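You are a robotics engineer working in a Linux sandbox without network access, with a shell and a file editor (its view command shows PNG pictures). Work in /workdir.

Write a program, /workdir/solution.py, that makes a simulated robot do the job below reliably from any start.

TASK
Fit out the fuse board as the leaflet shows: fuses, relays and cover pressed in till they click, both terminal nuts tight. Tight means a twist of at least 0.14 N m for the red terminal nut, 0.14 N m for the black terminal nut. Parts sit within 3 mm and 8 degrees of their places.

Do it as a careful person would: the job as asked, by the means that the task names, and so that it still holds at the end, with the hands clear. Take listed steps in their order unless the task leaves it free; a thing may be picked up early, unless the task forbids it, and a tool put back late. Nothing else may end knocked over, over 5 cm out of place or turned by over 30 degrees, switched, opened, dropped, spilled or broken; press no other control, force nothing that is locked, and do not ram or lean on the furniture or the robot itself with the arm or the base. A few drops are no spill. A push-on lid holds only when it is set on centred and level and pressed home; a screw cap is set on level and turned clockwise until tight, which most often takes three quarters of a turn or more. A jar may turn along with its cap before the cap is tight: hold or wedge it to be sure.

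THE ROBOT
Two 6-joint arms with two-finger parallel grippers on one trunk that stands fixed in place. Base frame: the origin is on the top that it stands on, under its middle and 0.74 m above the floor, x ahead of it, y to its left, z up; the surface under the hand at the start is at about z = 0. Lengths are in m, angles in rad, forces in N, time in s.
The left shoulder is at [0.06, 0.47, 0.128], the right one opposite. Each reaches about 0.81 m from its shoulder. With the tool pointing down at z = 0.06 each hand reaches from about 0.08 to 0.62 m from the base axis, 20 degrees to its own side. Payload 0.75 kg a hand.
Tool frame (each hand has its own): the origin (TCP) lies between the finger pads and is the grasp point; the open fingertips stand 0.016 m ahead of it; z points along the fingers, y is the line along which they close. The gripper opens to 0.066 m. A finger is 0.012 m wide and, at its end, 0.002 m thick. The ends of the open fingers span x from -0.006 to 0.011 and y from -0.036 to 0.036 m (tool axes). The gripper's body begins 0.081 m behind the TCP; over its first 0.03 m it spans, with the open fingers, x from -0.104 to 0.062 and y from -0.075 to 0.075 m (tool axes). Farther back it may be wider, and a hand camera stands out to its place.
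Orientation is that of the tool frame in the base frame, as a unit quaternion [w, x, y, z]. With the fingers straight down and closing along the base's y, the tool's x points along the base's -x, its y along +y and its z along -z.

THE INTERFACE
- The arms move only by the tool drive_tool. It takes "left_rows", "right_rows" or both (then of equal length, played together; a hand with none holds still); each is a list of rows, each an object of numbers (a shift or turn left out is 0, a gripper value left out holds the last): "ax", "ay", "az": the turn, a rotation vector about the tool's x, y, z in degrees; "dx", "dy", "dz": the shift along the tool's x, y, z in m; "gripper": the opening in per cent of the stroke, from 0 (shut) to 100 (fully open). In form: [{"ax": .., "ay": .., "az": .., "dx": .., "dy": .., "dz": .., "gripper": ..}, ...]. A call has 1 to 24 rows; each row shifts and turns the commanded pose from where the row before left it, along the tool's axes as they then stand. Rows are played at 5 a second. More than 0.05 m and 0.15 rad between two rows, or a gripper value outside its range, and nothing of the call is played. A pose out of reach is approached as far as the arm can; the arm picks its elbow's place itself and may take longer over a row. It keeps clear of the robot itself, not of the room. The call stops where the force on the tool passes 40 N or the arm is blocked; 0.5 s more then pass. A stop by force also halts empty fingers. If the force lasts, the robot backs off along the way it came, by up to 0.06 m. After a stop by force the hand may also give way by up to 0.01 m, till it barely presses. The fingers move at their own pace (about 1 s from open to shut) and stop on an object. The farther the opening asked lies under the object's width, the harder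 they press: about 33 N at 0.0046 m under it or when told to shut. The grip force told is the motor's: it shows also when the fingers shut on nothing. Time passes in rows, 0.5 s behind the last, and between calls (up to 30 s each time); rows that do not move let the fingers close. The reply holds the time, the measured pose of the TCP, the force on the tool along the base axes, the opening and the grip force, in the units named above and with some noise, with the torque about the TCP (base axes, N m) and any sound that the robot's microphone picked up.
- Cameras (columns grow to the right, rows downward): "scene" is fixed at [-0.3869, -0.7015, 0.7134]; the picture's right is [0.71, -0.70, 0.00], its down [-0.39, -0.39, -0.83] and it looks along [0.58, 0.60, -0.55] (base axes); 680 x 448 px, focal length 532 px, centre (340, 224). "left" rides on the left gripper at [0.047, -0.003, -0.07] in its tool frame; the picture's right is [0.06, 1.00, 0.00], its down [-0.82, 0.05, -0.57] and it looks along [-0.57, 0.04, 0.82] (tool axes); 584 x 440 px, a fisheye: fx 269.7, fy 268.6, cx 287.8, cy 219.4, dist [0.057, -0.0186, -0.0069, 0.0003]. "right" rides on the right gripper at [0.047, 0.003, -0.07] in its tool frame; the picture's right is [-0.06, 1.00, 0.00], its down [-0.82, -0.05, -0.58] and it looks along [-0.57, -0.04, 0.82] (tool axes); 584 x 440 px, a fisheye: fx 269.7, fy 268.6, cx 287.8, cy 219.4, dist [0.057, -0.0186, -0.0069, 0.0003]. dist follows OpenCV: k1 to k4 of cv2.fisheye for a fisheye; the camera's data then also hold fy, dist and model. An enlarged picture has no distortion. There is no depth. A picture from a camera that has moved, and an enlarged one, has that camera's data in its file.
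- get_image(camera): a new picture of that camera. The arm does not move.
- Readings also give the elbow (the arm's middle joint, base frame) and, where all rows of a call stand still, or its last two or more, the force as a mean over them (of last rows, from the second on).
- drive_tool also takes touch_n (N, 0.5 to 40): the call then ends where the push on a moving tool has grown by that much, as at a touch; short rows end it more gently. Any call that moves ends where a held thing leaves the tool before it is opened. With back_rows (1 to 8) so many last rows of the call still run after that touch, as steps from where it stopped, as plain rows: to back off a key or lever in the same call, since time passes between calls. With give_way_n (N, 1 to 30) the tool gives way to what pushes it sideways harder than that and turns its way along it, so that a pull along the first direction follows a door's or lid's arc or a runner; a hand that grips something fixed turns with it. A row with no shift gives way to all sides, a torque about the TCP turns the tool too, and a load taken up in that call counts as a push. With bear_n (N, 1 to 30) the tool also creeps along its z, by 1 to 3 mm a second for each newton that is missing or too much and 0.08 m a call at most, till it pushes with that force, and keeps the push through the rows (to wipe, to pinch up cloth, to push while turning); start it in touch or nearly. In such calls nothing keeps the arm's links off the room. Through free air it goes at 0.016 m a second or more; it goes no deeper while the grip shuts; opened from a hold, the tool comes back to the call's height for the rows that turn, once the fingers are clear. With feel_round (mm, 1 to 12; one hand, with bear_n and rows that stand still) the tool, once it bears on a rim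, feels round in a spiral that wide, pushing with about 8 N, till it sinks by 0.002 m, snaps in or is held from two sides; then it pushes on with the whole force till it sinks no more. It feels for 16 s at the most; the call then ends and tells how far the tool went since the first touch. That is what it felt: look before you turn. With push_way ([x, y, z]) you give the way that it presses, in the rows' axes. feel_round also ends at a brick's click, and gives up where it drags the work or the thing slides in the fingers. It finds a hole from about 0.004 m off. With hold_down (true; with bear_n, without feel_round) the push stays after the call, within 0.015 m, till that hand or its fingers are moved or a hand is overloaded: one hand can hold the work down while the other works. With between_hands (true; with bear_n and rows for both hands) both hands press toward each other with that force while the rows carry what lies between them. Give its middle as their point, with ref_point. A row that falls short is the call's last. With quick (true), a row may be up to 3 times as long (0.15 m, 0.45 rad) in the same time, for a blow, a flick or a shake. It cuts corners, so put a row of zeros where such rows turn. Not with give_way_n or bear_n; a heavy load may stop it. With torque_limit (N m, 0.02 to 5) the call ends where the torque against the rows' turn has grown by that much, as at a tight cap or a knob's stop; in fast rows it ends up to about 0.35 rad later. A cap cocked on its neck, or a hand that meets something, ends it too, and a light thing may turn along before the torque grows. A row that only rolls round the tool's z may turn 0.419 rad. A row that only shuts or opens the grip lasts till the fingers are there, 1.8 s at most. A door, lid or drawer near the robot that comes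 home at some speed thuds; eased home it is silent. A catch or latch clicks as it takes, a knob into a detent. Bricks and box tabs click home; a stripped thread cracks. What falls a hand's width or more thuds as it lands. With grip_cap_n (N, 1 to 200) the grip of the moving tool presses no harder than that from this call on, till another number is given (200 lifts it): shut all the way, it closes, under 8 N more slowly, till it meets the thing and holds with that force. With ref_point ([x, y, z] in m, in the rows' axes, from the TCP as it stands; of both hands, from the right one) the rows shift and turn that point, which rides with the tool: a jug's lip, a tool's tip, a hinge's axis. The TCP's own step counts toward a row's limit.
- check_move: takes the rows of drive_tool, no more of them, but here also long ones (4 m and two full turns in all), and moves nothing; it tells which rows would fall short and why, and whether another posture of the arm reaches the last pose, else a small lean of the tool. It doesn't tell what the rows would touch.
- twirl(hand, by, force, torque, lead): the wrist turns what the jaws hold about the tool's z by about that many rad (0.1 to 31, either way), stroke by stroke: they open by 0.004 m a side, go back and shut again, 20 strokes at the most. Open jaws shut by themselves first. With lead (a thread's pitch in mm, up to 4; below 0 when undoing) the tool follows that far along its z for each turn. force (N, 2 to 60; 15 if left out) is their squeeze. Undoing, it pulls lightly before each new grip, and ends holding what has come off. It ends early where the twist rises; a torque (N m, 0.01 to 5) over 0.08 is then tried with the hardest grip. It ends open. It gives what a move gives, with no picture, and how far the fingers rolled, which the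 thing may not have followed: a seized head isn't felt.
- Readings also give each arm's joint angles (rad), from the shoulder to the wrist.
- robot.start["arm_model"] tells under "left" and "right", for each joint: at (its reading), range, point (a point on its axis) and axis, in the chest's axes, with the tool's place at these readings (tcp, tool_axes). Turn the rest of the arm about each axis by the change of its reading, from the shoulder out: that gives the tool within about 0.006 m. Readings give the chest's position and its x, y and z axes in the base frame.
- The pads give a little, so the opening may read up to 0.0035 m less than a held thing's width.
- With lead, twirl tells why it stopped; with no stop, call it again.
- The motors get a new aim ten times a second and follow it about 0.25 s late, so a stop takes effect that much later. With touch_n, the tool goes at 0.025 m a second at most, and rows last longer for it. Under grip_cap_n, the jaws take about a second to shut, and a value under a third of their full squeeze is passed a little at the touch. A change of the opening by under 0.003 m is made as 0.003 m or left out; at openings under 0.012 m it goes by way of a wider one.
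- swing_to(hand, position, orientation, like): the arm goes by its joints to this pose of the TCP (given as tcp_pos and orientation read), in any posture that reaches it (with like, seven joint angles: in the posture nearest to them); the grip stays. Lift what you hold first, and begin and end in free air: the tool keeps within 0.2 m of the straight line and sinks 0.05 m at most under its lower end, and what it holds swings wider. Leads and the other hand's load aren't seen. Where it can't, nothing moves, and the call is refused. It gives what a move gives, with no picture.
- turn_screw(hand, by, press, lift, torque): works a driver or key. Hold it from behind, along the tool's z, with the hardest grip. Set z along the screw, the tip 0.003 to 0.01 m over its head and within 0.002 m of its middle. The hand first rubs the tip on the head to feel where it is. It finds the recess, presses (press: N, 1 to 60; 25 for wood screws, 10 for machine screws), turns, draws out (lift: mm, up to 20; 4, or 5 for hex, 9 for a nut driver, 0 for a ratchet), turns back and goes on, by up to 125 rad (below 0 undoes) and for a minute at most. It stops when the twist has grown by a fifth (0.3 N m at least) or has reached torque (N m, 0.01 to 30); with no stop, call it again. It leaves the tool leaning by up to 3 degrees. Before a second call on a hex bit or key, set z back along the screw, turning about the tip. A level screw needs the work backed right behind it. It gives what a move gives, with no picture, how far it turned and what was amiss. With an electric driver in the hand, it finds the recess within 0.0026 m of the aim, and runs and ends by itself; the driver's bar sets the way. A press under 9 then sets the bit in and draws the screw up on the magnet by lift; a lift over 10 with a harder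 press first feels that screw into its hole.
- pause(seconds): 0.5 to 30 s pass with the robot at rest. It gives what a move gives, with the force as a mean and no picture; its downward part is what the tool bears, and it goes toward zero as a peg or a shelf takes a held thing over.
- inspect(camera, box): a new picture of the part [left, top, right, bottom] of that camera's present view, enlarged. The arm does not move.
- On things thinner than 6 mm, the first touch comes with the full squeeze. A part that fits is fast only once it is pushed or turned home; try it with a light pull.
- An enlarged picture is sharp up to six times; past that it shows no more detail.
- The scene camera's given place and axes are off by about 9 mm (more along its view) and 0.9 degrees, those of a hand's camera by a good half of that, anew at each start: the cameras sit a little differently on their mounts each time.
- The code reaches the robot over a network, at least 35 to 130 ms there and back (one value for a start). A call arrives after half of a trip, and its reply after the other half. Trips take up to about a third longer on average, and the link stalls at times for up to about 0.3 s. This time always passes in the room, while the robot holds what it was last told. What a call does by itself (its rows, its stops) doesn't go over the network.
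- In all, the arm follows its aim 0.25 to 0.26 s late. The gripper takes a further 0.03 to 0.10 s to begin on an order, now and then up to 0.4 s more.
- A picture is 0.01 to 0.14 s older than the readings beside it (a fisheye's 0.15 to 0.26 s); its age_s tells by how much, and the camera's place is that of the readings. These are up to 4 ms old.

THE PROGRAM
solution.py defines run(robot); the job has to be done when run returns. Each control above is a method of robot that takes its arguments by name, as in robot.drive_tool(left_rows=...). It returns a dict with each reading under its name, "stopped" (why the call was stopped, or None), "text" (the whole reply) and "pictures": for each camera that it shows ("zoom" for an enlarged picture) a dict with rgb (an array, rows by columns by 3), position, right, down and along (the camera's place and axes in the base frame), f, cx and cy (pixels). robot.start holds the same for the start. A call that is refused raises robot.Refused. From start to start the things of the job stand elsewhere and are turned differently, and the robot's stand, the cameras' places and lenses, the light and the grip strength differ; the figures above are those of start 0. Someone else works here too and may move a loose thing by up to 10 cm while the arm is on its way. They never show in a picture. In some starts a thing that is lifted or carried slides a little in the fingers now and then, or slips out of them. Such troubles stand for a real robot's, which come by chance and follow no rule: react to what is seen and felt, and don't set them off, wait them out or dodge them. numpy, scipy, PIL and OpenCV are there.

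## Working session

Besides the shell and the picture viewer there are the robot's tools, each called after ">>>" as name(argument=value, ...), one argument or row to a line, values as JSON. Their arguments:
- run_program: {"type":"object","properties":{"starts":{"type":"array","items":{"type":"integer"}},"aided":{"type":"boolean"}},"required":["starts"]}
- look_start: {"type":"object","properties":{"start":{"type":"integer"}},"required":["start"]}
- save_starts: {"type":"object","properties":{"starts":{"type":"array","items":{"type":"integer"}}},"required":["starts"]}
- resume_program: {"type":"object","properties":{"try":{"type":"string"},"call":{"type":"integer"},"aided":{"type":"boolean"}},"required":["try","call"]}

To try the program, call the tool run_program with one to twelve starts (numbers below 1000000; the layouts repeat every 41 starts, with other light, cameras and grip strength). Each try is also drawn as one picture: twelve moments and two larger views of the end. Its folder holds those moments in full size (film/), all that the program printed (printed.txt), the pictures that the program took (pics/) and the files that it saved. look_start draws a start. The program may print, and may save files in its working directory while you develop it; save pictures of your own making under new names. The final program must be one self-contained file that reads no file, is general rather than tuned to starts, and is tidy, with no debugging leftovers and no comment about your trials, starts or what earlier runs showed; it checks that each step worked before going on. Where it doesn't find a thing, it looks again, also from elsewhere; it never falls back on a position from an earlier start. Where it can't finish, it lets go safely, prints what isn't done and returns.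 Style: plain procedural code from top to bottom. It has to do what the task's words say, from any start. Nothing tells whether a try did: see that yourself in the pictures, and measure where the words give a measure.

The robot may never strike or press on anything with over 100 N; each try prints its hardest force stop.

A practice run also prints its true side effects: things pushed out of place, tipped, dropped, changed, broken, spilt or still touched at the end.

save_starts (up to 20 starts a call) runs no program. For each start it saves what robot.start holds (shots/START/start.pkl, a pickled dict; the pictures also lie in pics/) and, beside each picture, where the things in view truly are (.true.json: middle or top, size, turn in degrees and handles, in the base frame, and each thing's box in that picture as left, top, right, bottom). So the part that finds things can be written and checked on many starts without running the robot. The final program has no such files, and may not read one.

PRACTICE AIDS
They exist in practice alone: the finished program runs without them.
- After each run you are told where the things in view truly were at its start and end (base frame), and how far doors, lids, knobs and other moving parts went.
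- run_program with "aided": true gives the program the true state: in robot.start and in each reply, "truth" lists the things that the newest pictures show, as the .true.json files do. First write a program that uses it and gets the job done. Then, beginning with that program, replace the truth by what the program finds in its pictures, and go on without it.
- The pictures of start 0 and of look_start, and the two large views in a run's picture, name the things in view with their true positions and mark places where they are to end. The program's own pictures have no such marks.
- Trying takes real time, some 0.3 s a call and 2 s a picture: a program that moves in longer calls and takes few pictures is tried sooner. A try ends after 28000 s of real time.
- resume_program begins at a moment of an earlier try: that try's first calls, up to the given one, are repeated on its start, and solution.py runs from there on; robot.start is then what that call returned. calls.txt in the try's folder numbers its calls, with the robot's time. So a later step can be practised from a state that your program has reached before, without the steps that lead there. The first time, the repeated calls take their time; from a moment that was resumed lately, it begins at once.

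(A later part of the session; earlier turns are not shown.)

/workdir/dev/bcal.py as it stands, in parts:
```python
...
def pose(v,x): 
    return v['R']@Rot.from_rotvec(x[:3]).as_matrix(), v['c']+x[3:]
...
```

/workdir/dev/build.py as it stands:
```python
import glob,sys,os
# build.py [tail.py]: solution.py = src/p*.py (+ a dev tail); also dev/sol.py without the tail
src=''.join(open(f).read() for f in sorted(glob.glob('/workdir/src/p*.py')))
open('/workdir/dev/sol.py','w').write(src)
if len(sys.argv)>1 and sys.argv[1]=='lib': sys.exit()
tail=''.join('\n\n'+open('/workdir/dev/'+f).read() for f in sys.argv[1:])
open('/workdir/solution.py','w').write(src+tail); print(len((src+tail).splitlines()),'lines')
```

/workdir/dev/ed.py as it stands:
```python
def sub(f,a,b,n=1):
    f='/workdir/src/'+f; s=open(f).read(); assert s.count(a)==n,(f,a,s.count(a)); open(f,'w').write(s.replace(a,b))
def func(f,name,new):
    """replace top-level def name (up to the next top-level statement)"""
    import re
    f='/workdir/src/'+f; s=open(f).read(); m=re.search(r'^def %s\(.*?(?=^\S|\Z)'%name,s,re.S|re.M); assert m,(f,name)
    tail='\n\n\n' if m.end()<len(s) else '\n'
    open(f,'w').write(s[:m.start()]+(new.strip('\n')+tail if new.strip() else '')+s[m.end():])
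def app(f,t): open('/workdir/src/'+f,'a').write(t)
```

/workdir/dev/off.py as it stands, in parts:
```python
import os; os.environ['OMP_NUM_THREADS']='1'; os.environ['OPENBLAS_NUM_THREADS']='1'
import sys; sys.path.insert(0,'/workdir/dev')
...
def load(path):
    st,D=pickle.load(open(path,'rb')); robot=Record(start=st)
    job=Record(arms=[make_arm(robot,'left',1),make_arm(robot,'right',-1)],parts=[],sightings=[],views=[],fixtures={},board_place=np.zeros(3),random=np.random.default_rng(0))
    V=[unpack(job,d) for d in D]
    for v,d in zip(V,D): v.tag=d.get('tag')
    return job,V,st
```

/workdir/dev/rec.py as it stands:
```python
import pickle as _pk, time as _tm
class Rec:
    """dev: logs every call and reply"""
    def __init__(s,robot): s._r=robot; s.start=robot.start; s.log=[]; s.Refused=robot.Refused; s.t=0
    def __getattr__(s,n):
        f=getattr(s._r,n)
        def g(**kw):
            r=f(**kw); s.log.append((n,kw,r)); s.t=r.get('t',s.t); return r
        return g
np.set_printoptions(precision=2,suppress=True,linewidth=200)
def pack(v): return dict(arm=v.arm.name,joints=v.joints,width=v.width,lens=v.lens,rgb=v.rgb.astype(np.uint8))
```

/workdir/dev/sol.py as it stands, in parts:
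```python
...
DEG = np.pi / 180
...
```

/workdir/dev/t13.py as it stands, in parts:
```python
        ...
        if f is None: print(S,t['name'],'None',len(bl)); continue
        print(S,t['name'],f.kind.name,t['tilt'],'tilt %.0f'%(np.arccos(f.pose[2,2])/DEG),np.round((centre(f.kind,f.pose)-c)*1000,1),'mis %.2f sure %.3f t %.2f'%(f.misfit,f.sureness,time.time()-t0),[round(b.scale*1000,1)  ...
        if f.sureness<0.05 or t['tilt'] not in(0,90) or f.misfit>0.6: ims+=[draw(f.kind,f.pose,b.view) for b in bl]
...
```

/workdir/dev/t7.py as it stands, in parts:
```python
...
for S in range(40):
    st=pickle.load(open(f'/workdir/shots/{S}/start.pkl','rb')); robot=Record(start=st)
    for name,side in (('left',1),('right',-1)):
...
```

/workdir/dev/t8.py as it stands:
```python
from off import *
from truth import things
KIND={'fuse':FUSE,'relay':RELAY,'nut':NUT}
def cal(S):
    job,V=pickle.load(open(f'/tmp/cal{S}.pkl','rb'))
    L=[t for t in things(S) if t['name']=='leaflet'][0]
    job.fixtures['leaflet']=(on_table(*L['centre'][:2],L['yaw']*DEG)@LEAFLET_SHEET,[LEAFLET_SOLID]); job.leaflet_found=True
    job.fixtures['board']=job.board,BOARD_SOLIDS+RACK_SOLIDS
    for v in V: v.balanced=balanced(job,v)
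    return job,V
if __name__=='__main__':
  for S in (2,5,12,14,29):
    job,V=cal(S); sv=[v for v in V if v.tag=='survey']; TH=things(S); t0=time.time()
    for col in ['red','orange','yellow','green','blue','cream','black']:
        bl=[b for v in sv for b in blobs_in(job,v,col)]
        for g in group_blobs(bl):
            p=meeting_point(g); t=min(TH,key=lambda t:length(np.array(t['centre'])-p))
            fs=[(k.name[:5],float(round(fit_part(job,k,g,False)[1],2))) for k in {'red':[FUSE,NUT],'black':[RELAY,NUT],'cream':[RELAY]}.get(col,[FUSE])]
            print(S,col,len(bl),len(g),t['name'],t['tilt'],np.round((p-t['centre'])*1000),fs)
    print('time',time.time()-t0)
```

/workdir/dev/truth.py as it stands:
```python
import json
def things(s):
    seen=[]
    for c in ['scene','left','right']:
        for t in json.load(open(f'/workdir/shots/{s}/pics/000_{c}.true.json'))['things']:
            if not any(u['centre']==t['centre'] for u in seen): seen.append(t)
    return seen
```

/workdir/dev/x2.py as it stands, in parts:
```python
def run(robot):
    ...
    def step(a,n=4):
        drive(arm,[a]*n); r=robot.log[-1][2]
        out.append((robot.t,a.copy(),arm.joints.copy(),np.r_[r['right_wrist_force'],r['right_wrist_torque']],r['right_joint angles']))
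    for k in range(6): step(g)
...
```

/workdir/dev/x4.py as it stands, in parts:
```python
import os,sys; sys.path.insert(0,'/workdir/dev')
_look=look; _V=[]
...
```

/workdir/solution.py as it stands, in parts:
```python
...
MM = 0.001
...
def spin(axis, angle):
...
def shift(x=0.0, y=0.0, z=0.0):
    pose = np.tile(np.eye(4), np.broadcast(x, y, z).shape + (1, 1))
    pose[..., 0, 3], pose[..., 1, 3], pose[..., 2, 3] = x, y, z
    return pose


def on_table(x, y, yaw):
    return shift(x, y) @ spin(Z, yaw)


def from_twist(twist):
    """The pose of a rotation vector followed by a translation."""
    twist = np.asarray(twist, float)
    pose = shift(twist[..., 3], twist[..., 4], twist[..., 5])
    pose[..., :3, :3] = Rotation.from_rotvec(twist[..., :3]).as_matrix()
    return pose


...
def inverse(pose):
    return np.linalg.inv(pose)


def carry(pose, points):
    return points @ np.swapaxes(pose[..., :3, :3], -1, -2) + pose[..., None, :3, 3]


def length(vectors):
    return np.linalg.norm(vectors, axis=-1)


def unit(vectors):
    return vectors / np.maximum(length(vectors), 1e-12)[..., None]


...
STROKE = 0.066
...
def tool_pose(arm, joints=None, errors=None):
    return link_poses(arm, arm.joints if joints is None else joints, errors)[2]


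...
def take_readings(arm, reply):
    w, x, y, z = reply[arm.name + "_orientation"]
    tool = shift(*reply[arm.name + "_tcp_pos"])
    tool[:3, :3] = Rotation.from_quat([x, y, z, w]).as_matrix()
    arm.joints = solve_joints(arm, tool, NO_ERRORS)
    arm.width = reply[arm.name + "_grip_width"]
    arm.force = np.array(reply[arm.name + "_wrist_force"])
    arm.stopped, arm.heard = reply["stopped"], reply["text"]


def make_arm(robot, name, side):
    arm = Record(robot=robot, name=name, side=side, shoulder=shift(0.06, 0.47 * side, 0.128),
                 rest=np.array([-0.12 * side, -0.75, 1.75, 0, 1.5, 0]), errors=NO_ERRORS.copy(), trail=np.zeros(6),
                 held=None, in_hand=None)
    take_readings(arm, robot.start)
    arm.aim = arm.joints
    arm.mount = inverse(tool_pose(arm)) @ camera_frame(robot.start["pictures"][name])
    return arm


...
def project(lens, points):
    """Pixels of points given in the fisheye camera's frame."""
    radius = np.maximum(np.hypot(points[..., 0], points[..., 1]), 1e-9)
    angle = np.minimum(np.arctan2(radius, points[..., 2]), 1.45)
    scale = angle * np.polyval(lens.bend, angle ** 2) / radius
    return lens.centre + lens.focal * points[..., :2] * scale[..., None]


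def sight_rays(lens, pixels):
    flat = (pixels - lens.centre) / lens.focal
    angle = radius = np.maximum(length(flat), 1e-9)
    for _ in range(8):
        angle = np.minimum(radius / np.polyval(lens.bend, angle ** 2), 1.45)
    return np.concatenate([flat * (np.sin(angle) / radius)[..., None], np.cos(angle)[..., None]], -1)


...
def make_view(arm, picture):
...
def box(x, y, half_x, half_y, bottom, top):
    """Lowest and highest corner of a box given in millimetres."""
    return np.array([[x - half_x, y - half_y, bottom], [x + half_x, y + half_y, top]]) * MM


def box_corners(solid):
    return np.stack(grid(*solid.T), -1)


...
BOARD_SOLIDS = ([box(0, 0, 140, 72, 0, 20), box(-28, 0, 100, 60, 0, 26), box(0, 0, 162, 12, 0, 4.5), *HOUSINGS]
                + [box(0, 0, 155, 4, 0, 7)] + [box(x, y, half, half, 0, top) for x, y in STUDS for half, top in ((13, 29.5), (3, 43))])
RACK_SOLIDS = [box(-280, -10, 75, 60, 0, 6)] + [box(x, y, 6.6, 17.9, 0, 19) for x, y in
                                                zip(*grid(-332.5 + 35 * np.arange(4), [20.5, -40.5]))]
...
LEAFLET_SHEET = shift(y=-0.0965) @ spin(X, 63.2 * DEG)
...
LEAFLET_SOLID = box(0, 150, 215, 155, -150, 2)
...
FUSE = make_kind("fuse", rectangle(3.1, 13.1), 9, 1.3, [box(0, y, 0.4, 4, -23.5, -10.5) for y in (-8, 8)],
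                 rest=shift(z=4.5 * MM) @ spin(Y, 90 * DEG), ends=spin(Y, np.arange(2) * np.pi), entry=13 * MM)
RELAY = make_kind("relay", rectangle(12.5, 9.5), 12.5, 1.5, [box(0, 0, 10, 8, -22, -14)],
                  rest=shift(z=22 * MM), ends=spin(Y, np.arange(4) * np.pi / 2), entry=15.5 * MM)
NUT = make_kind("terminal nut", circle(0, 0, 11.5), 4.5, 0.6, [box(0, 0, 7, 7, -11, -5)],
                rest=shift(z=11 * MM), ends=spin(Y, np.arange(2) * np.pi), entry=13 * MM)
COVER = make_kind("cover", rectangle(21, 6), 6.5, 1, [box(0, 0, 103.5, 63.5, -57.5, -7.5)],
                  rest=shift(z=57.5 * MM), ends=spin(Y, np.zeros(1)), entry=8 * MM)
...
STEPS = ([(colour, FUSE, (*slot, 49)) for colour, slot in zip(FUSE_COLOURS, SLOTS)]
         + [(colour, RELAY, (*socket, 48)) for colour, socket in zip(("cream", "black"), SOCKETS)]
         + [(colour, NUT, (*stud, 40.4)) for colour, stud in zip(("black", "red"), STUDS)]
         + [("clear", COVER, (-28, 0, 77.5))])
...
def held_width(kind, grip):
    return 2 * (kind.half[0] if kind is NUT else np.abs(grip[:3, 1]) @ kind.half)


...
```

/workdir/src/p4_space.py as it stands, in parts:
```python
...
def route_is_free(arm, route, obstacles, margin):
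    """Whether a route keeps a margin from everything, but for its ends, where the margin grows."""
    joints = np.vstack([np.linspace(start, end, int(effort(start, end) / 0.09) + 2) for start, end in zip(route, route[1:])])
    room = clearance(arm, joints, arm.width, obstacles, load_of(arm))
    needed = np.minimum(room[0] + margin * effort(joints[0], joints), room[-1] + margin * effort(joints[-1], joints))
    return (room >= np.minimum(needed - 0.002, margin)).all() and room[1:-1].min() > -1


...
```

```bash
cd /workdir && python3 - <<'E'
import sys; sys.path.insert(0,'dev')
from ed import *
sub('p4_space.py','and room[1:-1].min() > -1','and (room[1:-1] > -1).all()')
s=open('dev/t13.py').read()
s=s.replace("[round(b.scale*1000,1) for b in bl] if 0 else ''","'yaw',t['yaw'],[int(np.arctan2(f.pose[1,k],f.pose[0,k])/DEG) for k in range(3)],np.round(f.pose[2,:3],1)")
open('dev/t13.py','w').write(s)
E
python3 dev/build.py lib; cd dev; python3 t13.py | grep -v nut | sed 's/\[.*mis//' | cut -c1-110 | awk 'NR<=10 || !/ 90 tilt/' ; grep -h -o '"name": "fuse cover"[^}]*' ../shots/2/pics/000_scene.true.json
```

```text
2 blue fuse fuse 90 tilt 90  0.16 sure 0.104 t 0.01 yaw -107.0 [72, 162, 72] [-1.  0.  0.]
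2 red fuse fuse 90 tilt 90  0.23 sure 0.133 t 0.09 yaw -2.0 [-2, -92, -2] [ 1.  0. -0.]
2 orange fuse fuse 90 tilt 90  0.29 sure 0.125 t 0.02 yaw 170.0 [-9, -100, -9] [ 1.  0. -0.]
2 green fuse fuse 90 tilt 90  0.27 sure 0.096 t 0.02 yaw 35.0 [-146, 124, -146] [ 1.  0. -0.]
2 yellow fuse fuse 100 tilt 90  0.44 sure 0.120 t 0.03 yaw -69.0 [112, -158, 112] [-1.  0.  0.]
2 green fuse fuse 90 tilt 90  0.16 sure 0.156 t 0.01 yaw -37.0 [142, -128, 142] [-1.  0.  0.]
2 yellow fuse fuse 90 tilt 90  0.26 sure 0.042 t 0.01 yaw 99.0 [-80, -170, -80] [ 1.  0. -0.]
2 orange fuse fuse 90 tilt 90  0.20 sure 0.062 t 0.01 yaw 21.0 [20, 110, 20] [-1.  0.  0.]
2 black relay relay 0 tilt 0  1.31 sure 0.276 t 0.12 yaw 135.0 [132, -138, 0] [0. 0. 1.]
2 cream relay relay 0 tilt 0  0.37 sure 0.194 t 0.01 yaw 4.0 [2, 92, 0] [0. 0. 1.]
5 yellow fuse fuse 0 tilt 169  0.85 sure 0.042 t 0.04 yaw 135.0 [133, 43, 17] [-0.1  0.2 -1. ]
5 black relay relay 0 tilt 12  1.77 sure 0.193 t 0.14 yaw 25.0 [25, 115, -158] [ 0.2 -0.   1. ]
5 cream relay relay 0 tilt 0  0.58 sure 0.217 t 0.02 yaw 37.0 [36, 126, 0] [0. 0. 1.]
12 blue fuse fuse 101 tilt 98  0.33 sure 0.128 t 0.04 yaw 138.0 [-38, -131, -41] [ 1.   0.  -0.1]
12 green fuse fuse 84 tilt 83  0.36 sure 0.130 t 0.02 yaw 0.0 [0, 20, -71] [-0.9  0.3  0.1]
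12 black relay relay 0 tilt 0  1.07 sure 0.061 t 0.13 yaw -136.0 [44, 134, 0] [0. 0. 1.]
12 cream relay relay 0 tilt 0  0.81 sure 0.115 t 0.04 yaw 58.0 [62, 152, 0] [0. 0. 1.]
14 blue fuse fuse 108 tilt 101  0.51 sure 0.158 t 0.04 yaw -178.0 [7, -87, 2] [ 1.   0.  -0.2]
14 green fuse fuse 51 tilt 62  0.56 sure 0.090 t 0.04 yaw 90.0 [86, -168, 106] [-0.9 -0.1  0.5]
14 black relay relay 0 tilt 0  1.65 sure 0.263 t 0.15 yaw 92.0 [18, 108, 0] [0. 0. 1.]
14 cream relay relay 0 tilt 0  0.35 sure 0.212 t 0.02 yaw -174.0 [8, 98, 0] [0. 0. 1.]
29 red fuse fuse 71 tilt 70  0.58 sure 0.076 t 0.11 yaw 60.0 [-114, 17, -63] [-0.9 -0.4  0.3]
29 green fuse fuse 84 tilt 79  0.42 sure 0.069 t 0.03 yaw 180.0 [-167, -24, -111] [-0.9 -0.3  0.2]
29 black relay relay 0 tilt 0  0.51 sure 0.107 t 0.09 yaw -147.0 [34, 124, 0] [0. 0. 1.]
29 cream relay relay 0 tilt 0  0.33 sure 0.218 t 0.01 yaw 107.0 [106, -164, 0] [0. 0. 1.]
"name": "fuse cover", "centre": [0.385, -0.37, 0.033], "size": [0.207, 0.127, 0.065], "yaw": -24.0, "tilt": 0, "foot_top_z": [0.0, 0.065], "box": [474, 291, 603, 407]
```

```bash
cd /workdir/dev && cat > mock.py <<'E'
"""Offline stand-in for the robot: ideal motion, box renderer, no contact. mock.py START [tail]"""
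import os; os.environ['OMP_NUM_THREADS']='1'; os.environ['OPENBLAS_NUM_THREADS']='1'
import sys,pickle,time,json; sys.path.insert(0,'/workdir/dev')
import numpy as np, cv2
from truth import things
G={'__name__':'sol'}; exec(compile(open('/workdir/solution.py').read(),'solution.py','exec'),G); globals().update({k:v for k,v in G.items() if k not in('__name__','sys','os')})
RGB=dict(red=(1,.28,.26),orange=(1.15,.55,.2),yellow=(1.14,.97,.15),green=(.28,.75,.36),blue=(.27,.48,1),cream=(1.05,1.01,.89),black=(.3,.3,.3),clear=(.7,.78,.8))
class Mock:
    class Refused(Exception): pass
    def __init__(s,S):
        s.start=pickle.load(open(f'/workdir/shots/{S}/start.pkl','rb')); s.t=0; s.r=np.random.default_rng(S); s.n=0; s.np=0
        s.A={n:make_arm(s,n,sd) for n,sd in (('left',1),('right',-1))}
        for a in s.A.values(): a.pose=tool_pose(a); a.hold=None
        s.board=pickle.load(open('/tmp/boards.pkl','rb'))[S]; s.P=[]; s.leaf=on_table(0.62,0,-90*DEG)@LEAFLET_SHEET
        for t in things(S):
            c=np.array(t['centre']); nm=t['name']
            if nm=='leaflet': s.leaf=on_table(c[0],c[1],t['yaw']*DEG)@LEAFLET_SHEET; continue
            K=COVER if 'cover' in nm else {'fuse':FUSE,'relay':RELAY,'nut':NUT}[nm.split()[-1]]
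            mid=(K.skin.min(0)+K.skin.max(0))/2
            R=spin(Z,t['yaw']*DEG+(np.pi*s.r.integers(2) if t['tilt']==90 else 0))@spin(Y,t['tilt']*DEG)
            if K is FUSE and t['tilt']==90 and c[2]>0.013: R=R@spin(Z,np.pi/2)
            s.P.append(Record(kind=K,colour='clear' if K is COVER else nm.split()[0],pose=shift(*c)@R@shift(*-mid)))
        pic=s.start['pictures']['left']; s.lens=make_view(s.A['left'],pic).lens
        s.rays=sight_rays(s.lens,np.stack(np.meshgrid(np.arange(584.),np.arange(440.)),-1)).astype(np.float32)
    def reply(s,text=''):
        d=dict(t=s.t,stopped=None,text=text,pictures={})
        for n,a in s.A.items():
            x,y,z,w=Rotation.from_matrix(a.pose[:3,:3]).as_quat()
            d.update({n+'_orientation':[w,x,y,z],n+'_tcp_pos':a.pose[:3,3],n+'_grip_width':a.width,n+'_wrist_force':[0,0,0],n+'_wrist_torque':[0,0,0]})
        return d
    def drive_tool(s,left_rows=None,right_rows=None,**kw):
        a=s.A['left' if left_rows else 'right']; rows=left_rows or right_rows; text=''; s.n+=1; assert len(rows)<=24
        for r in rows:
            tw=np.array([r.get(k,0) for k in('ax','ay','az','dx','dy','dz')])*np.repeat([DEG,1],3); assert length(tw[:3])<=.42 and length(tw[3:])<=.05
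            a.cmd=getattr(a,'cmd',a.pose)@from_twist(tw); a.pose=a.cmd; s.t+=.2
            if 'gripper' in r:
                w=r['gripper']/100*STROKE
                if a.hold and w>a.width+1e-3:
                    p=a.hold[0]; a.hold=None
                    if p.pose[2,3]<p.kind.rest[2,3]+0.004: p.pose[2,3]=p.kind.rest[2,3]
                if not a.hold:
                    for p in s.P:
                        h=inverse(a.pose)@p.pose; wd=held_width(p.kind,inverse(h))
                        if w<wd<=a.width+1e-3 and length(h[:3,3]-[.0045,0,.012])<.02:
                            h[1,3]=0; a.hold=p,h; w=wd-.001
                    a.width=w
            if a.hold:
                p,h=a.hold; q=inverse(s.board)@a.pose@h
                for c,k,seat in STEPS:
                    if k is p.kind and length(q[:2,3]-np.array(seat[:2])*MM)<.006 and q[2,3]<seat[2]*MM-.0003:
                        a.pose=shift(z=seat[2]*MM-q[2,3])@a.pose; text='click' if q[2,3]<seat[2]*MM-.01 else text
                p.pose=a.pose@h
        s.t+=.5; return s.reply(text)
    def pause(s,seconds): s.t+=seconds; return s.reply()
    def twirl(s,hand,**kw):
        a=s.A[hand]; s.t+=10
        for p in s.P:
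            if p.kind is NUT and length(p.pose[:2,3]-a.pose[:2,3])<.012 and abs(p.pose[2,3]-a.pose[2,3])<.03:
                dz=[st for c,k,st in STEPS if k is NUT][0][2]*MM-p.pose[2,3]; p.pose[2,3]+=dz; a.pose=a.cmd=shift(z=dz)@a.pose
        a.hold=None; a.width=.032; return s.reply('the twist rose to 0.3 N m')
    def get_image(s,camera):
        a=s.A[camera]; C=a.pose@a.mount; s.np+=1; o=C[:3,3]; d=s.rays@C[:3,:3].T.astype(np.float32)
        depth=np.where(d[...,2]<0,-o[2]/np.minimum(d[...,2],-1e-6),9).astype(np.float32); im=np.ones((440,584,3),np.float32)*np.where(depth<3,1,.7)[...,None].astype(np.float32)
        def solid(pose,b,col):
            q=carry(inverse(C)@pose,box_corners(b))
            if (unit(q)[:,2]<.1).any(): return
            u=project(s.lens,q); m=3+int(np.ptp(u,axis=0).max()*.15); lo=np.maximum(u.min(0).astype(int)-m,0); hi=np.maximum(u.max(0).astype(int)+m,0); c=np.s_[lo[1]:hi[1],lo[0]:hi[0]]
            I=inverse(pose); oo=I[:3,:3]@o+I[:3,3]; dd=d[c]@I[:3,:3].T+1e-9
            if dd.size==0: return
            t=(b[:,None,None]-oo)/dd; near=t.min(0); t0=near.max(-1); hit=(t0<t.max(0).min(-1))&(t0<depth[c])
            depth[c][hit]=t0[hit]; im[c][hit]=(.65+.35*np.abs(pose[2,:3]))[near.argmax(-1)[hit]][:,None]*col
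        for b in BOARD_SOLIDS: solid(s.board,b,(.3,.3,.3))
        for b in RACK_SOLIDS: solid(s.board,b,RGB['cream'])
        for p in s.P:
            b=p.kind.solids[0].copy()
            if p.kind is NUT:
                for k in range(6): solid(p.pose@spin(Z,k*30*DEG),box(0,0,11.6,3.2,-5,5),RGB[p.colour])
            else: solid(p.pose,b-np.array([[-1],[1]])*.0003,(.45,.45,.45) if p.kind is COVER else RGB[p.colour])
            for b in p.kind.solids[1:]: solid(p.pose,b,(1.35,1.35,1.35) if p.kind is FUSE else (.7,.5,.15) if p.kind is RELAY else RGB[p.colour])
        rgb=np.clip(cv2.GaussianBlur(im,(0,0),.7)*170+s.r.normal(0,2,im.shape),0,255).astype(np.uint8)
        pic=dict(s.start['pictures'][camera],rgb=rgb,position=o,right=C[:3,0],down=C[:3,1],along=C[:3,2]); s.last=rgb
        return dict(pictures={camera:pic})
def patch(M):
    def sight_board(job,view):
        job.board=M.board; job.board_place=np.zeros(3); job.fixtures['board']=M.board,BOARD_SOLIDS+RACK_SOLIDS; job.sightings.append(Record(arm=view.arm,of_board=True))
    def find_leaflet(job,views): job.fixtures['leaflet'],job.leaflet_found=(M.leaf,[LEAFLET_SOLID]),True
    G.update(sight_board=sight_board,find_leaflet=find_leaflet,fit_board=lambda job,view,wide=False:Record(pose=M.board,share=1,matched=500),add_sighting=lambda *a:None,calibrate=lambda job:None)
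if __name__=='__main__':
    os.makedirs('/tmp/mock',exist_ok=True); os.chdir('/tmp/mock')
    for S in map(int,sys.argv[1:]):
        M=Mock(S); patch(M); t0=time.time()
        try: G['run'](M)
        finally: cv2.imwrite('/workdir/view/m.png',M.last[...,::-1]) if hasattr(M,'last') else 0
        ok=sum(any(p.kind is k and p.colour==c and length((inverse(M.board)@p.pose)[:3,3]-np.array(seat)*MM)<.003 for p in M.P) for c,k,seat in STEPS)
        print('== start',S,'seated',ok,'calls',M.n,'pics',M.np,'t %.0f real %.0f'%(M.t,time.time()-t0),flush=True)
E
cat > mkboards.py <<'E'
from off import *
B={}
for S in range(40):
    st=pickle.load(open(f'/workdir/shots/{S}/start.pkl','rb')); robot=Record(start=st)
    for k in (0,1):
        job=Record(arms=[make_arm(robot,'left',1),make_arm(robot,'right',-1)],parts=[],sightings=[],views=[],fixtures={},board_place=np.zeros(3),random=np.random.default_rng(0))
        v=make_view(job.arms[k],st['pictures'][job.arms[k].name]); f=sight_board(job,v)
        if f: break
    B[S]=job.board if f else on_table(.3,-.05,-90*DEG)
    if not f: print(S,'none')
pickle.dump(B,open('/tmp/boards.pkl','wb'))
E
python3 mkboards.py; cd ..; python3 dev/build.py rec.py x4.py; python3 dev/mock.py 2
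```

```text
1446 lines
survey 10 43.600000000000065 [0. 0. 0.]
search 10 43.600000000000065
blue fuse [429.82  34.39   5.69] 0.19710419901345347
red fuse [ 87.23 185.19   4.82] 0.12049408448998147
orange fuse [169.32  81.14   5.48] 0.18782937536917138
green fuse [130.3  -11.02   5.36] 0.18453639346524414
yellow fuse [436.11 151.59   4.99] 0.17046612235647385
green fuse [399.74 174.71   6.31] 0.1260035523924456
yellow fuse [241.41 305.63   9.44] 0.0
orange fuse [499.32 340.17   5.53] 0.07112823246199192
cream relay [332.62 376.55  22.71] 0.23391587543238881
black relay [180.45 253.29  21.81] 0.2102746033248052
black terminal nut [ 211.98 -119.98   10.65] 0.23101820511979357
red terminal nut [ 154.02 -154.21   10.07] 0.21939091913837505
clear cover [ 338.  -353.    57.5] 0
exam blue [429.8   34.3    5.18] 0.18028764391107577 55.700000000000216
plan False left 4.245633851908412 [137.9   -0.   115.71 -14.86   0.    -1.95] 0.0408 3.135589838027954
picked 0.027846277862333277 [-137.9     0.   -115.71    4.5     0.     14.3 ]
exam blue [425.04  75.63   4.54] 0.17822626761660196 80.40000000000047
plan True left 5.860797385913029 [162.48  -0.    77.5  -15.33   0.     8.56] 0.0408 0.5860459804534912
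picked 0.028025352822455735 [-162.48    0.    -77.5     3.     -0.     17.3 ]
lined [164.34   0.    70.74   6.56   0.68   9.92] [-0. -0. -0. -0.  0. 15.] [ 0.  0.  0.  0. -0.  0.]
 down 0.01 [-0.  0.  0. -0. -0. 10.] [0 0 0] False
 down 0.007 [ 0.  0.  0. -0. -0.  7.] [0 0 0] False
 down 0.003 [-0.  -0.  -0.   0.  -0.   6.1] [0 0 0] False
 down 0 [ 0.    0.01  0.01 -0.04  0.01  6.1 ] [0 0 0] True
 press 6 [-0.72  1.2   0.03 -3.97 -2.64  6.15] [0 0 0] None True
click
exam red [ 87.55 184.78   4.99] 0.18080810477032233 114.80000000000082
plan True left 5.7488865071610435 [  -0.   -135.01   -0.     14.71    0.     12.59] 0.0408 0.5270977020263672
picked 0.027852343002393132 [  0.   135.01   0.     1.5    0.    19.29]
lined [  0.01 140.5   -1.09   6.82   1.09   8.33] [ 0. -0. -0. -0.  0. 15.] [0. 0. 0. 0. 0. 0.]
 down 0.01 [ 0. -0. -0. -0.  0. 10.] [0 0 0] False
 down 0.007 [ 0.   -0.   -0.   -0.    0.   10.02] [0 0 0] False
 down 0.003 [-0.   -0.01  0.01  0.05 -0.01 10.02] [0 0 0] True
 down 0 [ 0.13 -0.04  0.21  0.26 -0.07 10.02] [0 0 0] True
 press 6 [ 0.78 -1.76  0.37  6.07  2.21 10.1 ] [0 0 0] None True
click
exam orange [169.44  81.06   5.21] 0.1851448822935874 153.19999999999993
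plan True left 5.663822011921189 [166.31  -0.    68.89 -14.71   0.    12.59] 0.0408 1.1395127773284912
picked 0.02785541202742132 [-166.31    0.    -68.89    1.46    0.     19.28]
lined [168.8   -0.28  60.13   6.87   1.14   8.15] [-0.  0.  0. -0.  0. 15.] [ 0.  0.  0. -0.  0.  0.]
 down 0.01 [-0.    0.    0.   -0.    0.   10.62] [0 0 0] False
 down 0.007 [ 0.    0.    0.   -0.01  0.   10.62] [0 0 0] True
 down 0.003 [ 0.01  0.01  0.01 -0.07  0.01 10.62] [0 0 0] True
 down 0 [-0.13  0.05  0.23 -0.29  0.09 10.62] [0 0 0] True
 press 6 [-0.88  1.81  0.26 -6.28 -2.73 10.7 ] [0 0 0] None True
click
exam green [130.36 -11.04   5.28] 0.18376516211016486 184.59999999999866
plan True right 4.295234642895356 [  -0.   -135.01   -0.     14.35    0.      5.87] 0.0408 0.5232315063476562
picked 0.02792731077872922 [  0.   135.01   0.     6.     0.    14.3 ]
lined [ -0.14 134.61  -0.02   6.51   0.01  12.92] [-0. -0. -0. -0. -0. 15.] [ 0.  0.  0. -0.  0.  0.]
 down 0.01 [ 0. -0.  0. -0.  0. 10.] [0 0 0] False
 down 0.007 [ 0. -0. -0. -0.  0.  7.] [0 0 0] False
 down 0.003 [-0. -0. -0. -0. -0.  3.] [0 0 0] False
 down 0 [ 0. -0. -0. -0. -0.  0.] [0 0 0] False
 press 6 [-0.52 -0.96  0.22  3.12 -2.69 -0.53] [0 0 0] None False
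 press 12 [ -1.04  -1.89   0.46   6.29  -5.52 -16.45] [0 0 0] None False
 press 18 [ -1.5   -2.77   0.63   9.31  -7.94 -24.08] [0 0 0] None False
 press 24 [ -1.96  -3.64   0.82  12.37 -10.5  -31.51] [0 0 0] None False
 press 30 [ -2.41  -4.47   1.    15.4  -13.01 -38.65] [0 0 0] None False
== start 2 seated 0 calls 111 pics 42 t 222 real 16
```

```bash
cd /workdir; ls; ls dev src runs; wc -l src/* dev/*.py; cat src/p1_arms.py
```

```text
dev
pics
runs
shots
solution.py
src
start0
view
dev:
V5.pkl
__pycache__
aerr.py
bcal.py
bcal2.py
bcal3.py
bcal4.py
bcal5.py
build.py
cam.py
ed.py
fr.py
kin.py
leaf.py
lib0.py
mkboards.py
mock.py
mont.py
off.py
rec.py
sheet.py
sol.py
t1.py
t10.py
t11.py
t12.py
t13.py
t2.py
t3.py
t4.py
t5.py
t6.py
t7.py
t8.py
t9.py
t_kin.py
truth.py
x1.py
x2.py
x3.py
x4.py

runs:
002_start1
004_start0
005_start0
006_start0
007_start0
007_start3
008_start0
008_start3
009_start0
010_start0
011_start0
012_start0
013_start0
014_start0
014_start12
014_start14
014_start2
014_start29
014_start5
015_start2
015_start3
016_start2

src:
p1_arms.py
p2_edges.py
p3_things.py
p4_space.py
p5_survey.py
p6_parts.py
p7_plan.py
p8_hands.py
   259 src/p1_arms.py
   235 src/p2_edges.py
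    69 src/p3_things.py
   133 src/p4_space.py
   201 src/p5_survey.py
   288 src/p6_parts.py
   122 src/p7_plan.py
    90 src/p8_hands.py
    35 dev/aerr.py
   119 dev/bcal.py
    46 dev/bcal2.py
    22 dev/bcal3.py
    46 dev/bcal4.py
    20 dev/bcal5.py
     7 dev/build.py
    23 dev/cam.py
     9 dev/ed.py
    19 dev/fr.py
    25 dev/kin.py
    17 dev/leaf.py
    55 dev/lib0.py
    11 dev/mkboards.py
    95 dev/mock.py
    15 dev/mont.py
    27 dev/off.py
    11 dev/rec.py
    11 dev/sheet.py
  1397 dev/sol.py
    16 dev/t1.py
     5 dev/t10.py
    30 dev/t11.py
    10 dev/t12.py
    27 dev/t13.py
    11 dev/t2.py
    47 dev/t3.py
    15 dev/t4.py
     6 dev/t5.py
    11 dev/t6.py
    28 dev/t7.py
    20 dev/t8.py
    13 dev/t9.py
     9 dev/t_kin.py
     7 dev/truth.py
    27 dev/x1.py
    15 dev/x2.py
    33 dev/x3.py
    34 dev/x4.py
  3771 total
"""Fits out the fuse board: fuses, relays, terminal nuts and cover, in the leaflet's order.

The arms' readings are calibrated against the board, which is fixed. Each part is found with the
hand cameras, gripped so that it can be turned upright, measured in the fingers and put in.
Poses are 4 x 4 matrices in the base frame; lengths are in metres unless a name says otherwise.
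"""
from types import SimpleNamespace as Record

import cv2
import numpy as np
from scipy.spatial.transform import Rotation

MM = 0.001
DEG = np.pi / 180
X, Y, Z = 0, 1, 2


class Setback(Exception):
    """A step did not work; it can be tried again after a new look."""


# ---------------------------------------------------------------- poses

def spin(axis, angle):
    angle = np.asarray(angle, float)
    pose = np.tile(np.eye(4), angle.shape + (1, 1))
    i, j = (axis + 1) % 3, (axis + 2) % 3
    pose[..., i, i] = pose[..., j, j] = np.cos(angle)
    pose[..., j, i], pose[..., i, j] = np.sin(angle), -np.sin(angle)
    return pose


def shift(x=0.0, y=0.0, z=0.0):
    pose = np.tile(np.eye(4), np.broadcast(x, y, z).shape + (1, 1))
    pose[..., 0, 3], pose[..., 1, 3], pose[..., 2, 3] = x, y, z
    return pose


def on_table(x, y, yaw):
    return shift(x, y) @ spin(Z, yaw)


def from_twist(twist):
    """The pose of a rotation vector followed by a translation."""
    twist = np.asarray(twist, float)
    pose = shift(twist[..., 3], twist[..., 4], twist[..., 5])
    pose[..., :3, :3] = Rotation.from_rotvec(twist[..., :3]).as_matrix()
    return pose


def to_twist(pose):
    return np.concatenate([Rotation.from_matrix(pose[..., :3, :3]).as_rotvec(), pose[..., :3, 3]], -1)


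def inverse(pose):
    return np.linalg.inv(pose)


def carry(pose, points):
    return points @ np.swapaxes(pose[..., :3, :3], -1, -2) + pose[..., None, :3, 3]


def length(vectors):
    return np.linalg.norm(vectors, axis=-1)


def unit(vectors):
    return vectors / np.maximum(length(vectors), 1e-12)[..., None]


def apart(first, second):
    """Distance and angle between two poses."""
    twist = to_twist(inverse(first) @ second)
    return length(twist[..., 3:]), length(twist[..., :3])


def grid(*axes):
    return [values.ravel() for values in np.meshgrid(*axes, indexing="ij")]


# ---------------------------------------------------------------- kinematics

UPPER_ARM, ELBOW_SET, FOREARM, HAND = 0.30594, 0.1974, 0.3, 0.2
JOINT_LOW = np.array([-2.6, -1.6, 0.14, -2.9, 0.3, -2.95])
JOINT_HIGH = np.array([2.6, 1.12, 2.9, 2.9, 2.12, 2.95])
STIFFNESS = np.array([70.0, 290.0, 230.0, 65.0, 105.0, 30.0])
FRICTION = np.array([2.2, 8.5, 6.3, 2.0, 1.8, 1.0]) * 1e-3
STROKE = 0.066

# An arm's errors: joint offsets, sag under gravity, the camera's mount and the arm's foot.
OFFSETS, SAG, MOUNT, FOOT = slice(0, 6), slice(6, 10), slice(10, 16), slice(16, 22)
ERROR_SPREAD = np.r_[[0.035] * 6, 0.002, 0.003, 0.01, 0.01, [0.008] * 3, 0.004, 0.004, 0.006,
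                     [0.003] * 3, 0.003, 0.003, 0.001]
NO_ERRORS = np.zeros(22)


def droop(joints, errors):
    """How far each joint truly is from its reading."""
    _, shoulder, elbow, roll, pitch, _ = np.moveaxis(joints, -1, 0)
    slope = shoulder + elbow
    hand = np.cos(pitch) * np.sin(slope) + np.sin(pitch) * np.cos(roll) * np.cos(slope)
    on_elbow = 3.2 * np.sin(slope) + 0.5 * hand
    loads = [6.0 * np.sin(shoulder + ELBOW_SET) + on_elbow - 4.0, on_elbow - 3.0,
             -0.5 * np.sin(slope) * np.sin(pitch) * np.sin(roll),
             0.5 * (np.cos(slope) * np.sin(pitch) + np.sin(slope) * np.cos(pitch) * np.cos(roll))]
    result = np.zeros_like(joints) + errors[OFFSETS]
    result[..., 1:5] += np.stack(loads, -1) * errors[SAG]
    return result


def link_poses(arm, joints, errors=None):
    """Upper arm, forearm and tool at these joint readings."""
    errors = arm.errors if errors is None else errors
    angles = np.moveaxis(joints + droop(joints, errors), -1, 0)
    upper = arm.shoulder @ from_twist(errors[FOOT]) @ spin(Z, angles[0]) @ spin(Y, angles[1] + ELBOW_SET)
    fore = upper @ shift(z=UPPER_ARM) @ spin(Y, angles[2] - ELBOW_SET)
    tool = fore @ shift(z=FOREARM) @ spin(Z, angles[3]) @ spin(Y, angles[4]) @ spin(Z, angles[5]) @ shift(z=HAND)
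    return upper, fore, tool


def tool_pose(arm, joints=None, errors=None):
    return link_poses(arm, arm.joints if joints is None else joints, errors)[2]


def solve_joints(arm, tool, errors=None):
    """The joint readings that bring the tool to a pose; NaN where it is out of reach."""
    errors = arm.errors if errors is None else errors
    wrist = inverse(arm.shoulder @ from_twist(errors[FOOT])) @ tool @ shift(z=-HAND)
    x, y, z = np.moveaxis(wrist[..., :3, 3], -1, 0)
    span, lean, waist = length(wrist[..., :3, 3]), np.arctan2(np.hypot(x, y), z), np.arctan2(y, x)
    with np.errstate(invalid="ignore"):
        upper = lean - np.arccos((UPPER_ARM ** 2 + span ** 2 - FOREARM ** 2) / (2 * UPPER_ARM * span))
        fore = lean + np.arccos((FOREARM ** 2 + span ** 2 - UPPER_ARM ** 2) / (2 * FOREARM * span))
    rest = spin(Y, -fore) @ spin(Z, -waist) @ wrist
    angles = np.stack([waist, upper - ELBOW_SET, fore - upper + ELBOW_SET,
                       np.arctan2(rest[..., 1, 2], rest[..., 0, 2]), np.arccos(np.clip(rest[..., 2, 2], -1, 1)),
                       np.arctan2(rest[..., 2, 1], -rest[..., 2, 0])], -1)
    return angles - droop(angles - errors[OFFSETS], errors)


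def joint_room(joints):
    """The distance from the nearest joint limit; negative where there is no solution."""
    return np.nan_to_num(np.minimum(joints - JOINT_LOW, JOINT_HIGH - joints).min(-1), nan=-1.0)


def push_lead(arm, joints, force):
    """How far the soft joints must be led for the tool to push with this force."""
    moved = tool_pose(arm, joints + 1e-5 * np.eye(6))[:, :3, 3] - tool_pose(arm, joints)[:3, 3]
    return moved @ force / 1e-5 / STIFFNESS


# ---------------------------------------------------------------- motion

def camera_frame(picture):
    pose = shift(*picture["position"])
    axes = np.array([picture["right"], picture["down"], picture["along"]]).T
    pose[:3, :3] = Rotation.from_matrix(axes).as_matrix()
    return pose


def take_readings(arm, reply):
    w, x, y, z = reply[arm.name + "_orientation"]
    tool = shift(*reply[arm.name + "_tcp_pos"])
    tool[:3, :3] = Rotation.from_quat([x, y, z, w]).as_matrix()
    arm.joints = solve_joints(arm, tool, NO_ERRORS)
    arm.width = reply[arm.name + "_grip_width"]
    arm.force = np.array(reply[arm.name + "_wrist_force"])
    arm.stopped, arm.heard = reply["stopped"], reply["text"]


def make_arm(robot, name, side):
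    arm = Record(robot=robot, name=name, side=side, shoulder=shift(0.06, 0.47 * side, 0.128),
                 rest=np.array([-0.12 * side, -0.75, 1.75, 0, 1.5, 0]), errors=NO_ERRORS.copy(), trail=np.zeros(6),
                 held=None, in_hand=None)
    take_readings(arm, robot.start)
    arm.aim = arm.joints
    arm.mount = inverse(tool_pose(arm)) @ camera_frame(robot.start["pictures"][name])
    return arm


def rows_through(arm, aims, pace):
    """Rows that take the commanded pose from the arm's aim through these joint values."""
    rows = []
    for start, end in zip([arm.aim, *aims], aims):
        count = 1
        while True:
            poses = tool_pose(arm, np.linspace(start, end, count + 1), NO_ERRORS)
            steps = to_twist(inverse(poses[:-1]) @ poses[1:])
            excess = max(length(steps[:, 3:]).max() / (0.047 * pace), length(steps[:, :3]).max() / 0.145,
                         np.abs(end - start).max() / count / 0.16)
            if excess <= 1:
                break
            count = max(count + 1, int(count * excess))
        for step in steps:
            rows.append(dict(zip(("ax", "ay", "az", "dx", "dy", "dz"), map(float, np.r_[step[:3] / DEG, step[3:]]))))
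    return rows


def drive(arm, aims, opening=None, pace=1.0, **options):
    """Command a list of joint values. Tells whether the arm got through without a stop."""
    rows = rows_through(arm, aims, pace)
    if opening is not None:
        rows[0]["gripper"] = float(np.clip(100 * opening / STROKE, 0, 100))
    for first in range(0, len(rows), 24):
        take_readings(arm, arm.robot.drive_tool(**{arm.name + "_rows": rows[first:first + 24]}, **options))
        if arm.stopped:
            arm.aim = arm.joints
            return False
    arm.aim = aims[-1]
    return True


def led_aims(arm, path):
    """The commands that take the joints along a path against their friction."""
    pull, aims = np.zeros(6), []
    for joints, step in zip(path, np.diff([arm.joints, *path], axis=0)):
        pull = np.clip(pull + step / 0.0015, -1, 1)
        aims.append(joints + arm.trail + pull * FRICTION)
    return aims


def follow(arm, path, opening=None, pace=1.0):
    """Run along joint readings and come to rest at the last, with the friction's lead taken off."""
    aims = led_aims(arm, path)
    last_step = aims[-1] - (aims[-2] if len(aims) > 1 else arm.aim)
    if np.abs(last_step).max() > 0.06:
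        aims.insert(-1, aims[-1] - last_step * 0.03 / np.abs(last_step).max())
    if not drive(arm, aims + [aims[-1], path[-1] + arm.trail], opening, pace):
        raise Setback(f"the {arm.name} arm was stopped: {arm.stopped}")
    arm.trail = np.clip(arm.trail + 0.7 * (path[-1] - arm.joints), -0.025, 0.025)


def straight(arm, goal, start=None, step=0.012):
    """Joint readings along the straight way of the tool to a pose."""
    start = tool_pose(arm) if start is None else start
    twist = to_twist(inverse(start) @ goal)
    count = int(max(length(twist[3:]) / step, length(twist[:3]) / 0.1)) + 1
    return solve_joints(arm, start @ from_twist(np.arange(1, count + 1)[:, None] / count * twist))


def glide(arm, goal, opening=None, tolerance=None):
    """Move the tool straight to a pose nearby and, if asked, correct its place to within a tolerance."""
    for _ in range(4):
        path = straight(arm, goal)
        if joint_room(path).min() < -0.07:
            raise Setback(f"the {arm.name} arm cannot reach there")
        follow(arm, path, opening)
        tool = tool_pose(arm)
        distance, angle = apart(tool, goal)
        if tolerance is None or distance < tolerance:
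            return
        if angle < 0.6 * DEG:
            goal = shift(*(goal - tool)[:3, 3]) @ tool


def set_fingers(arm, opening, squeeze=200):
    reply = arm.robot.drive_tool(**{arm.name + "_rows": [{"gripper": float(100 * opening / STROKE)}]},
                                 grip_cap_n=squeeze)
    take_readings(arm, reply)
```

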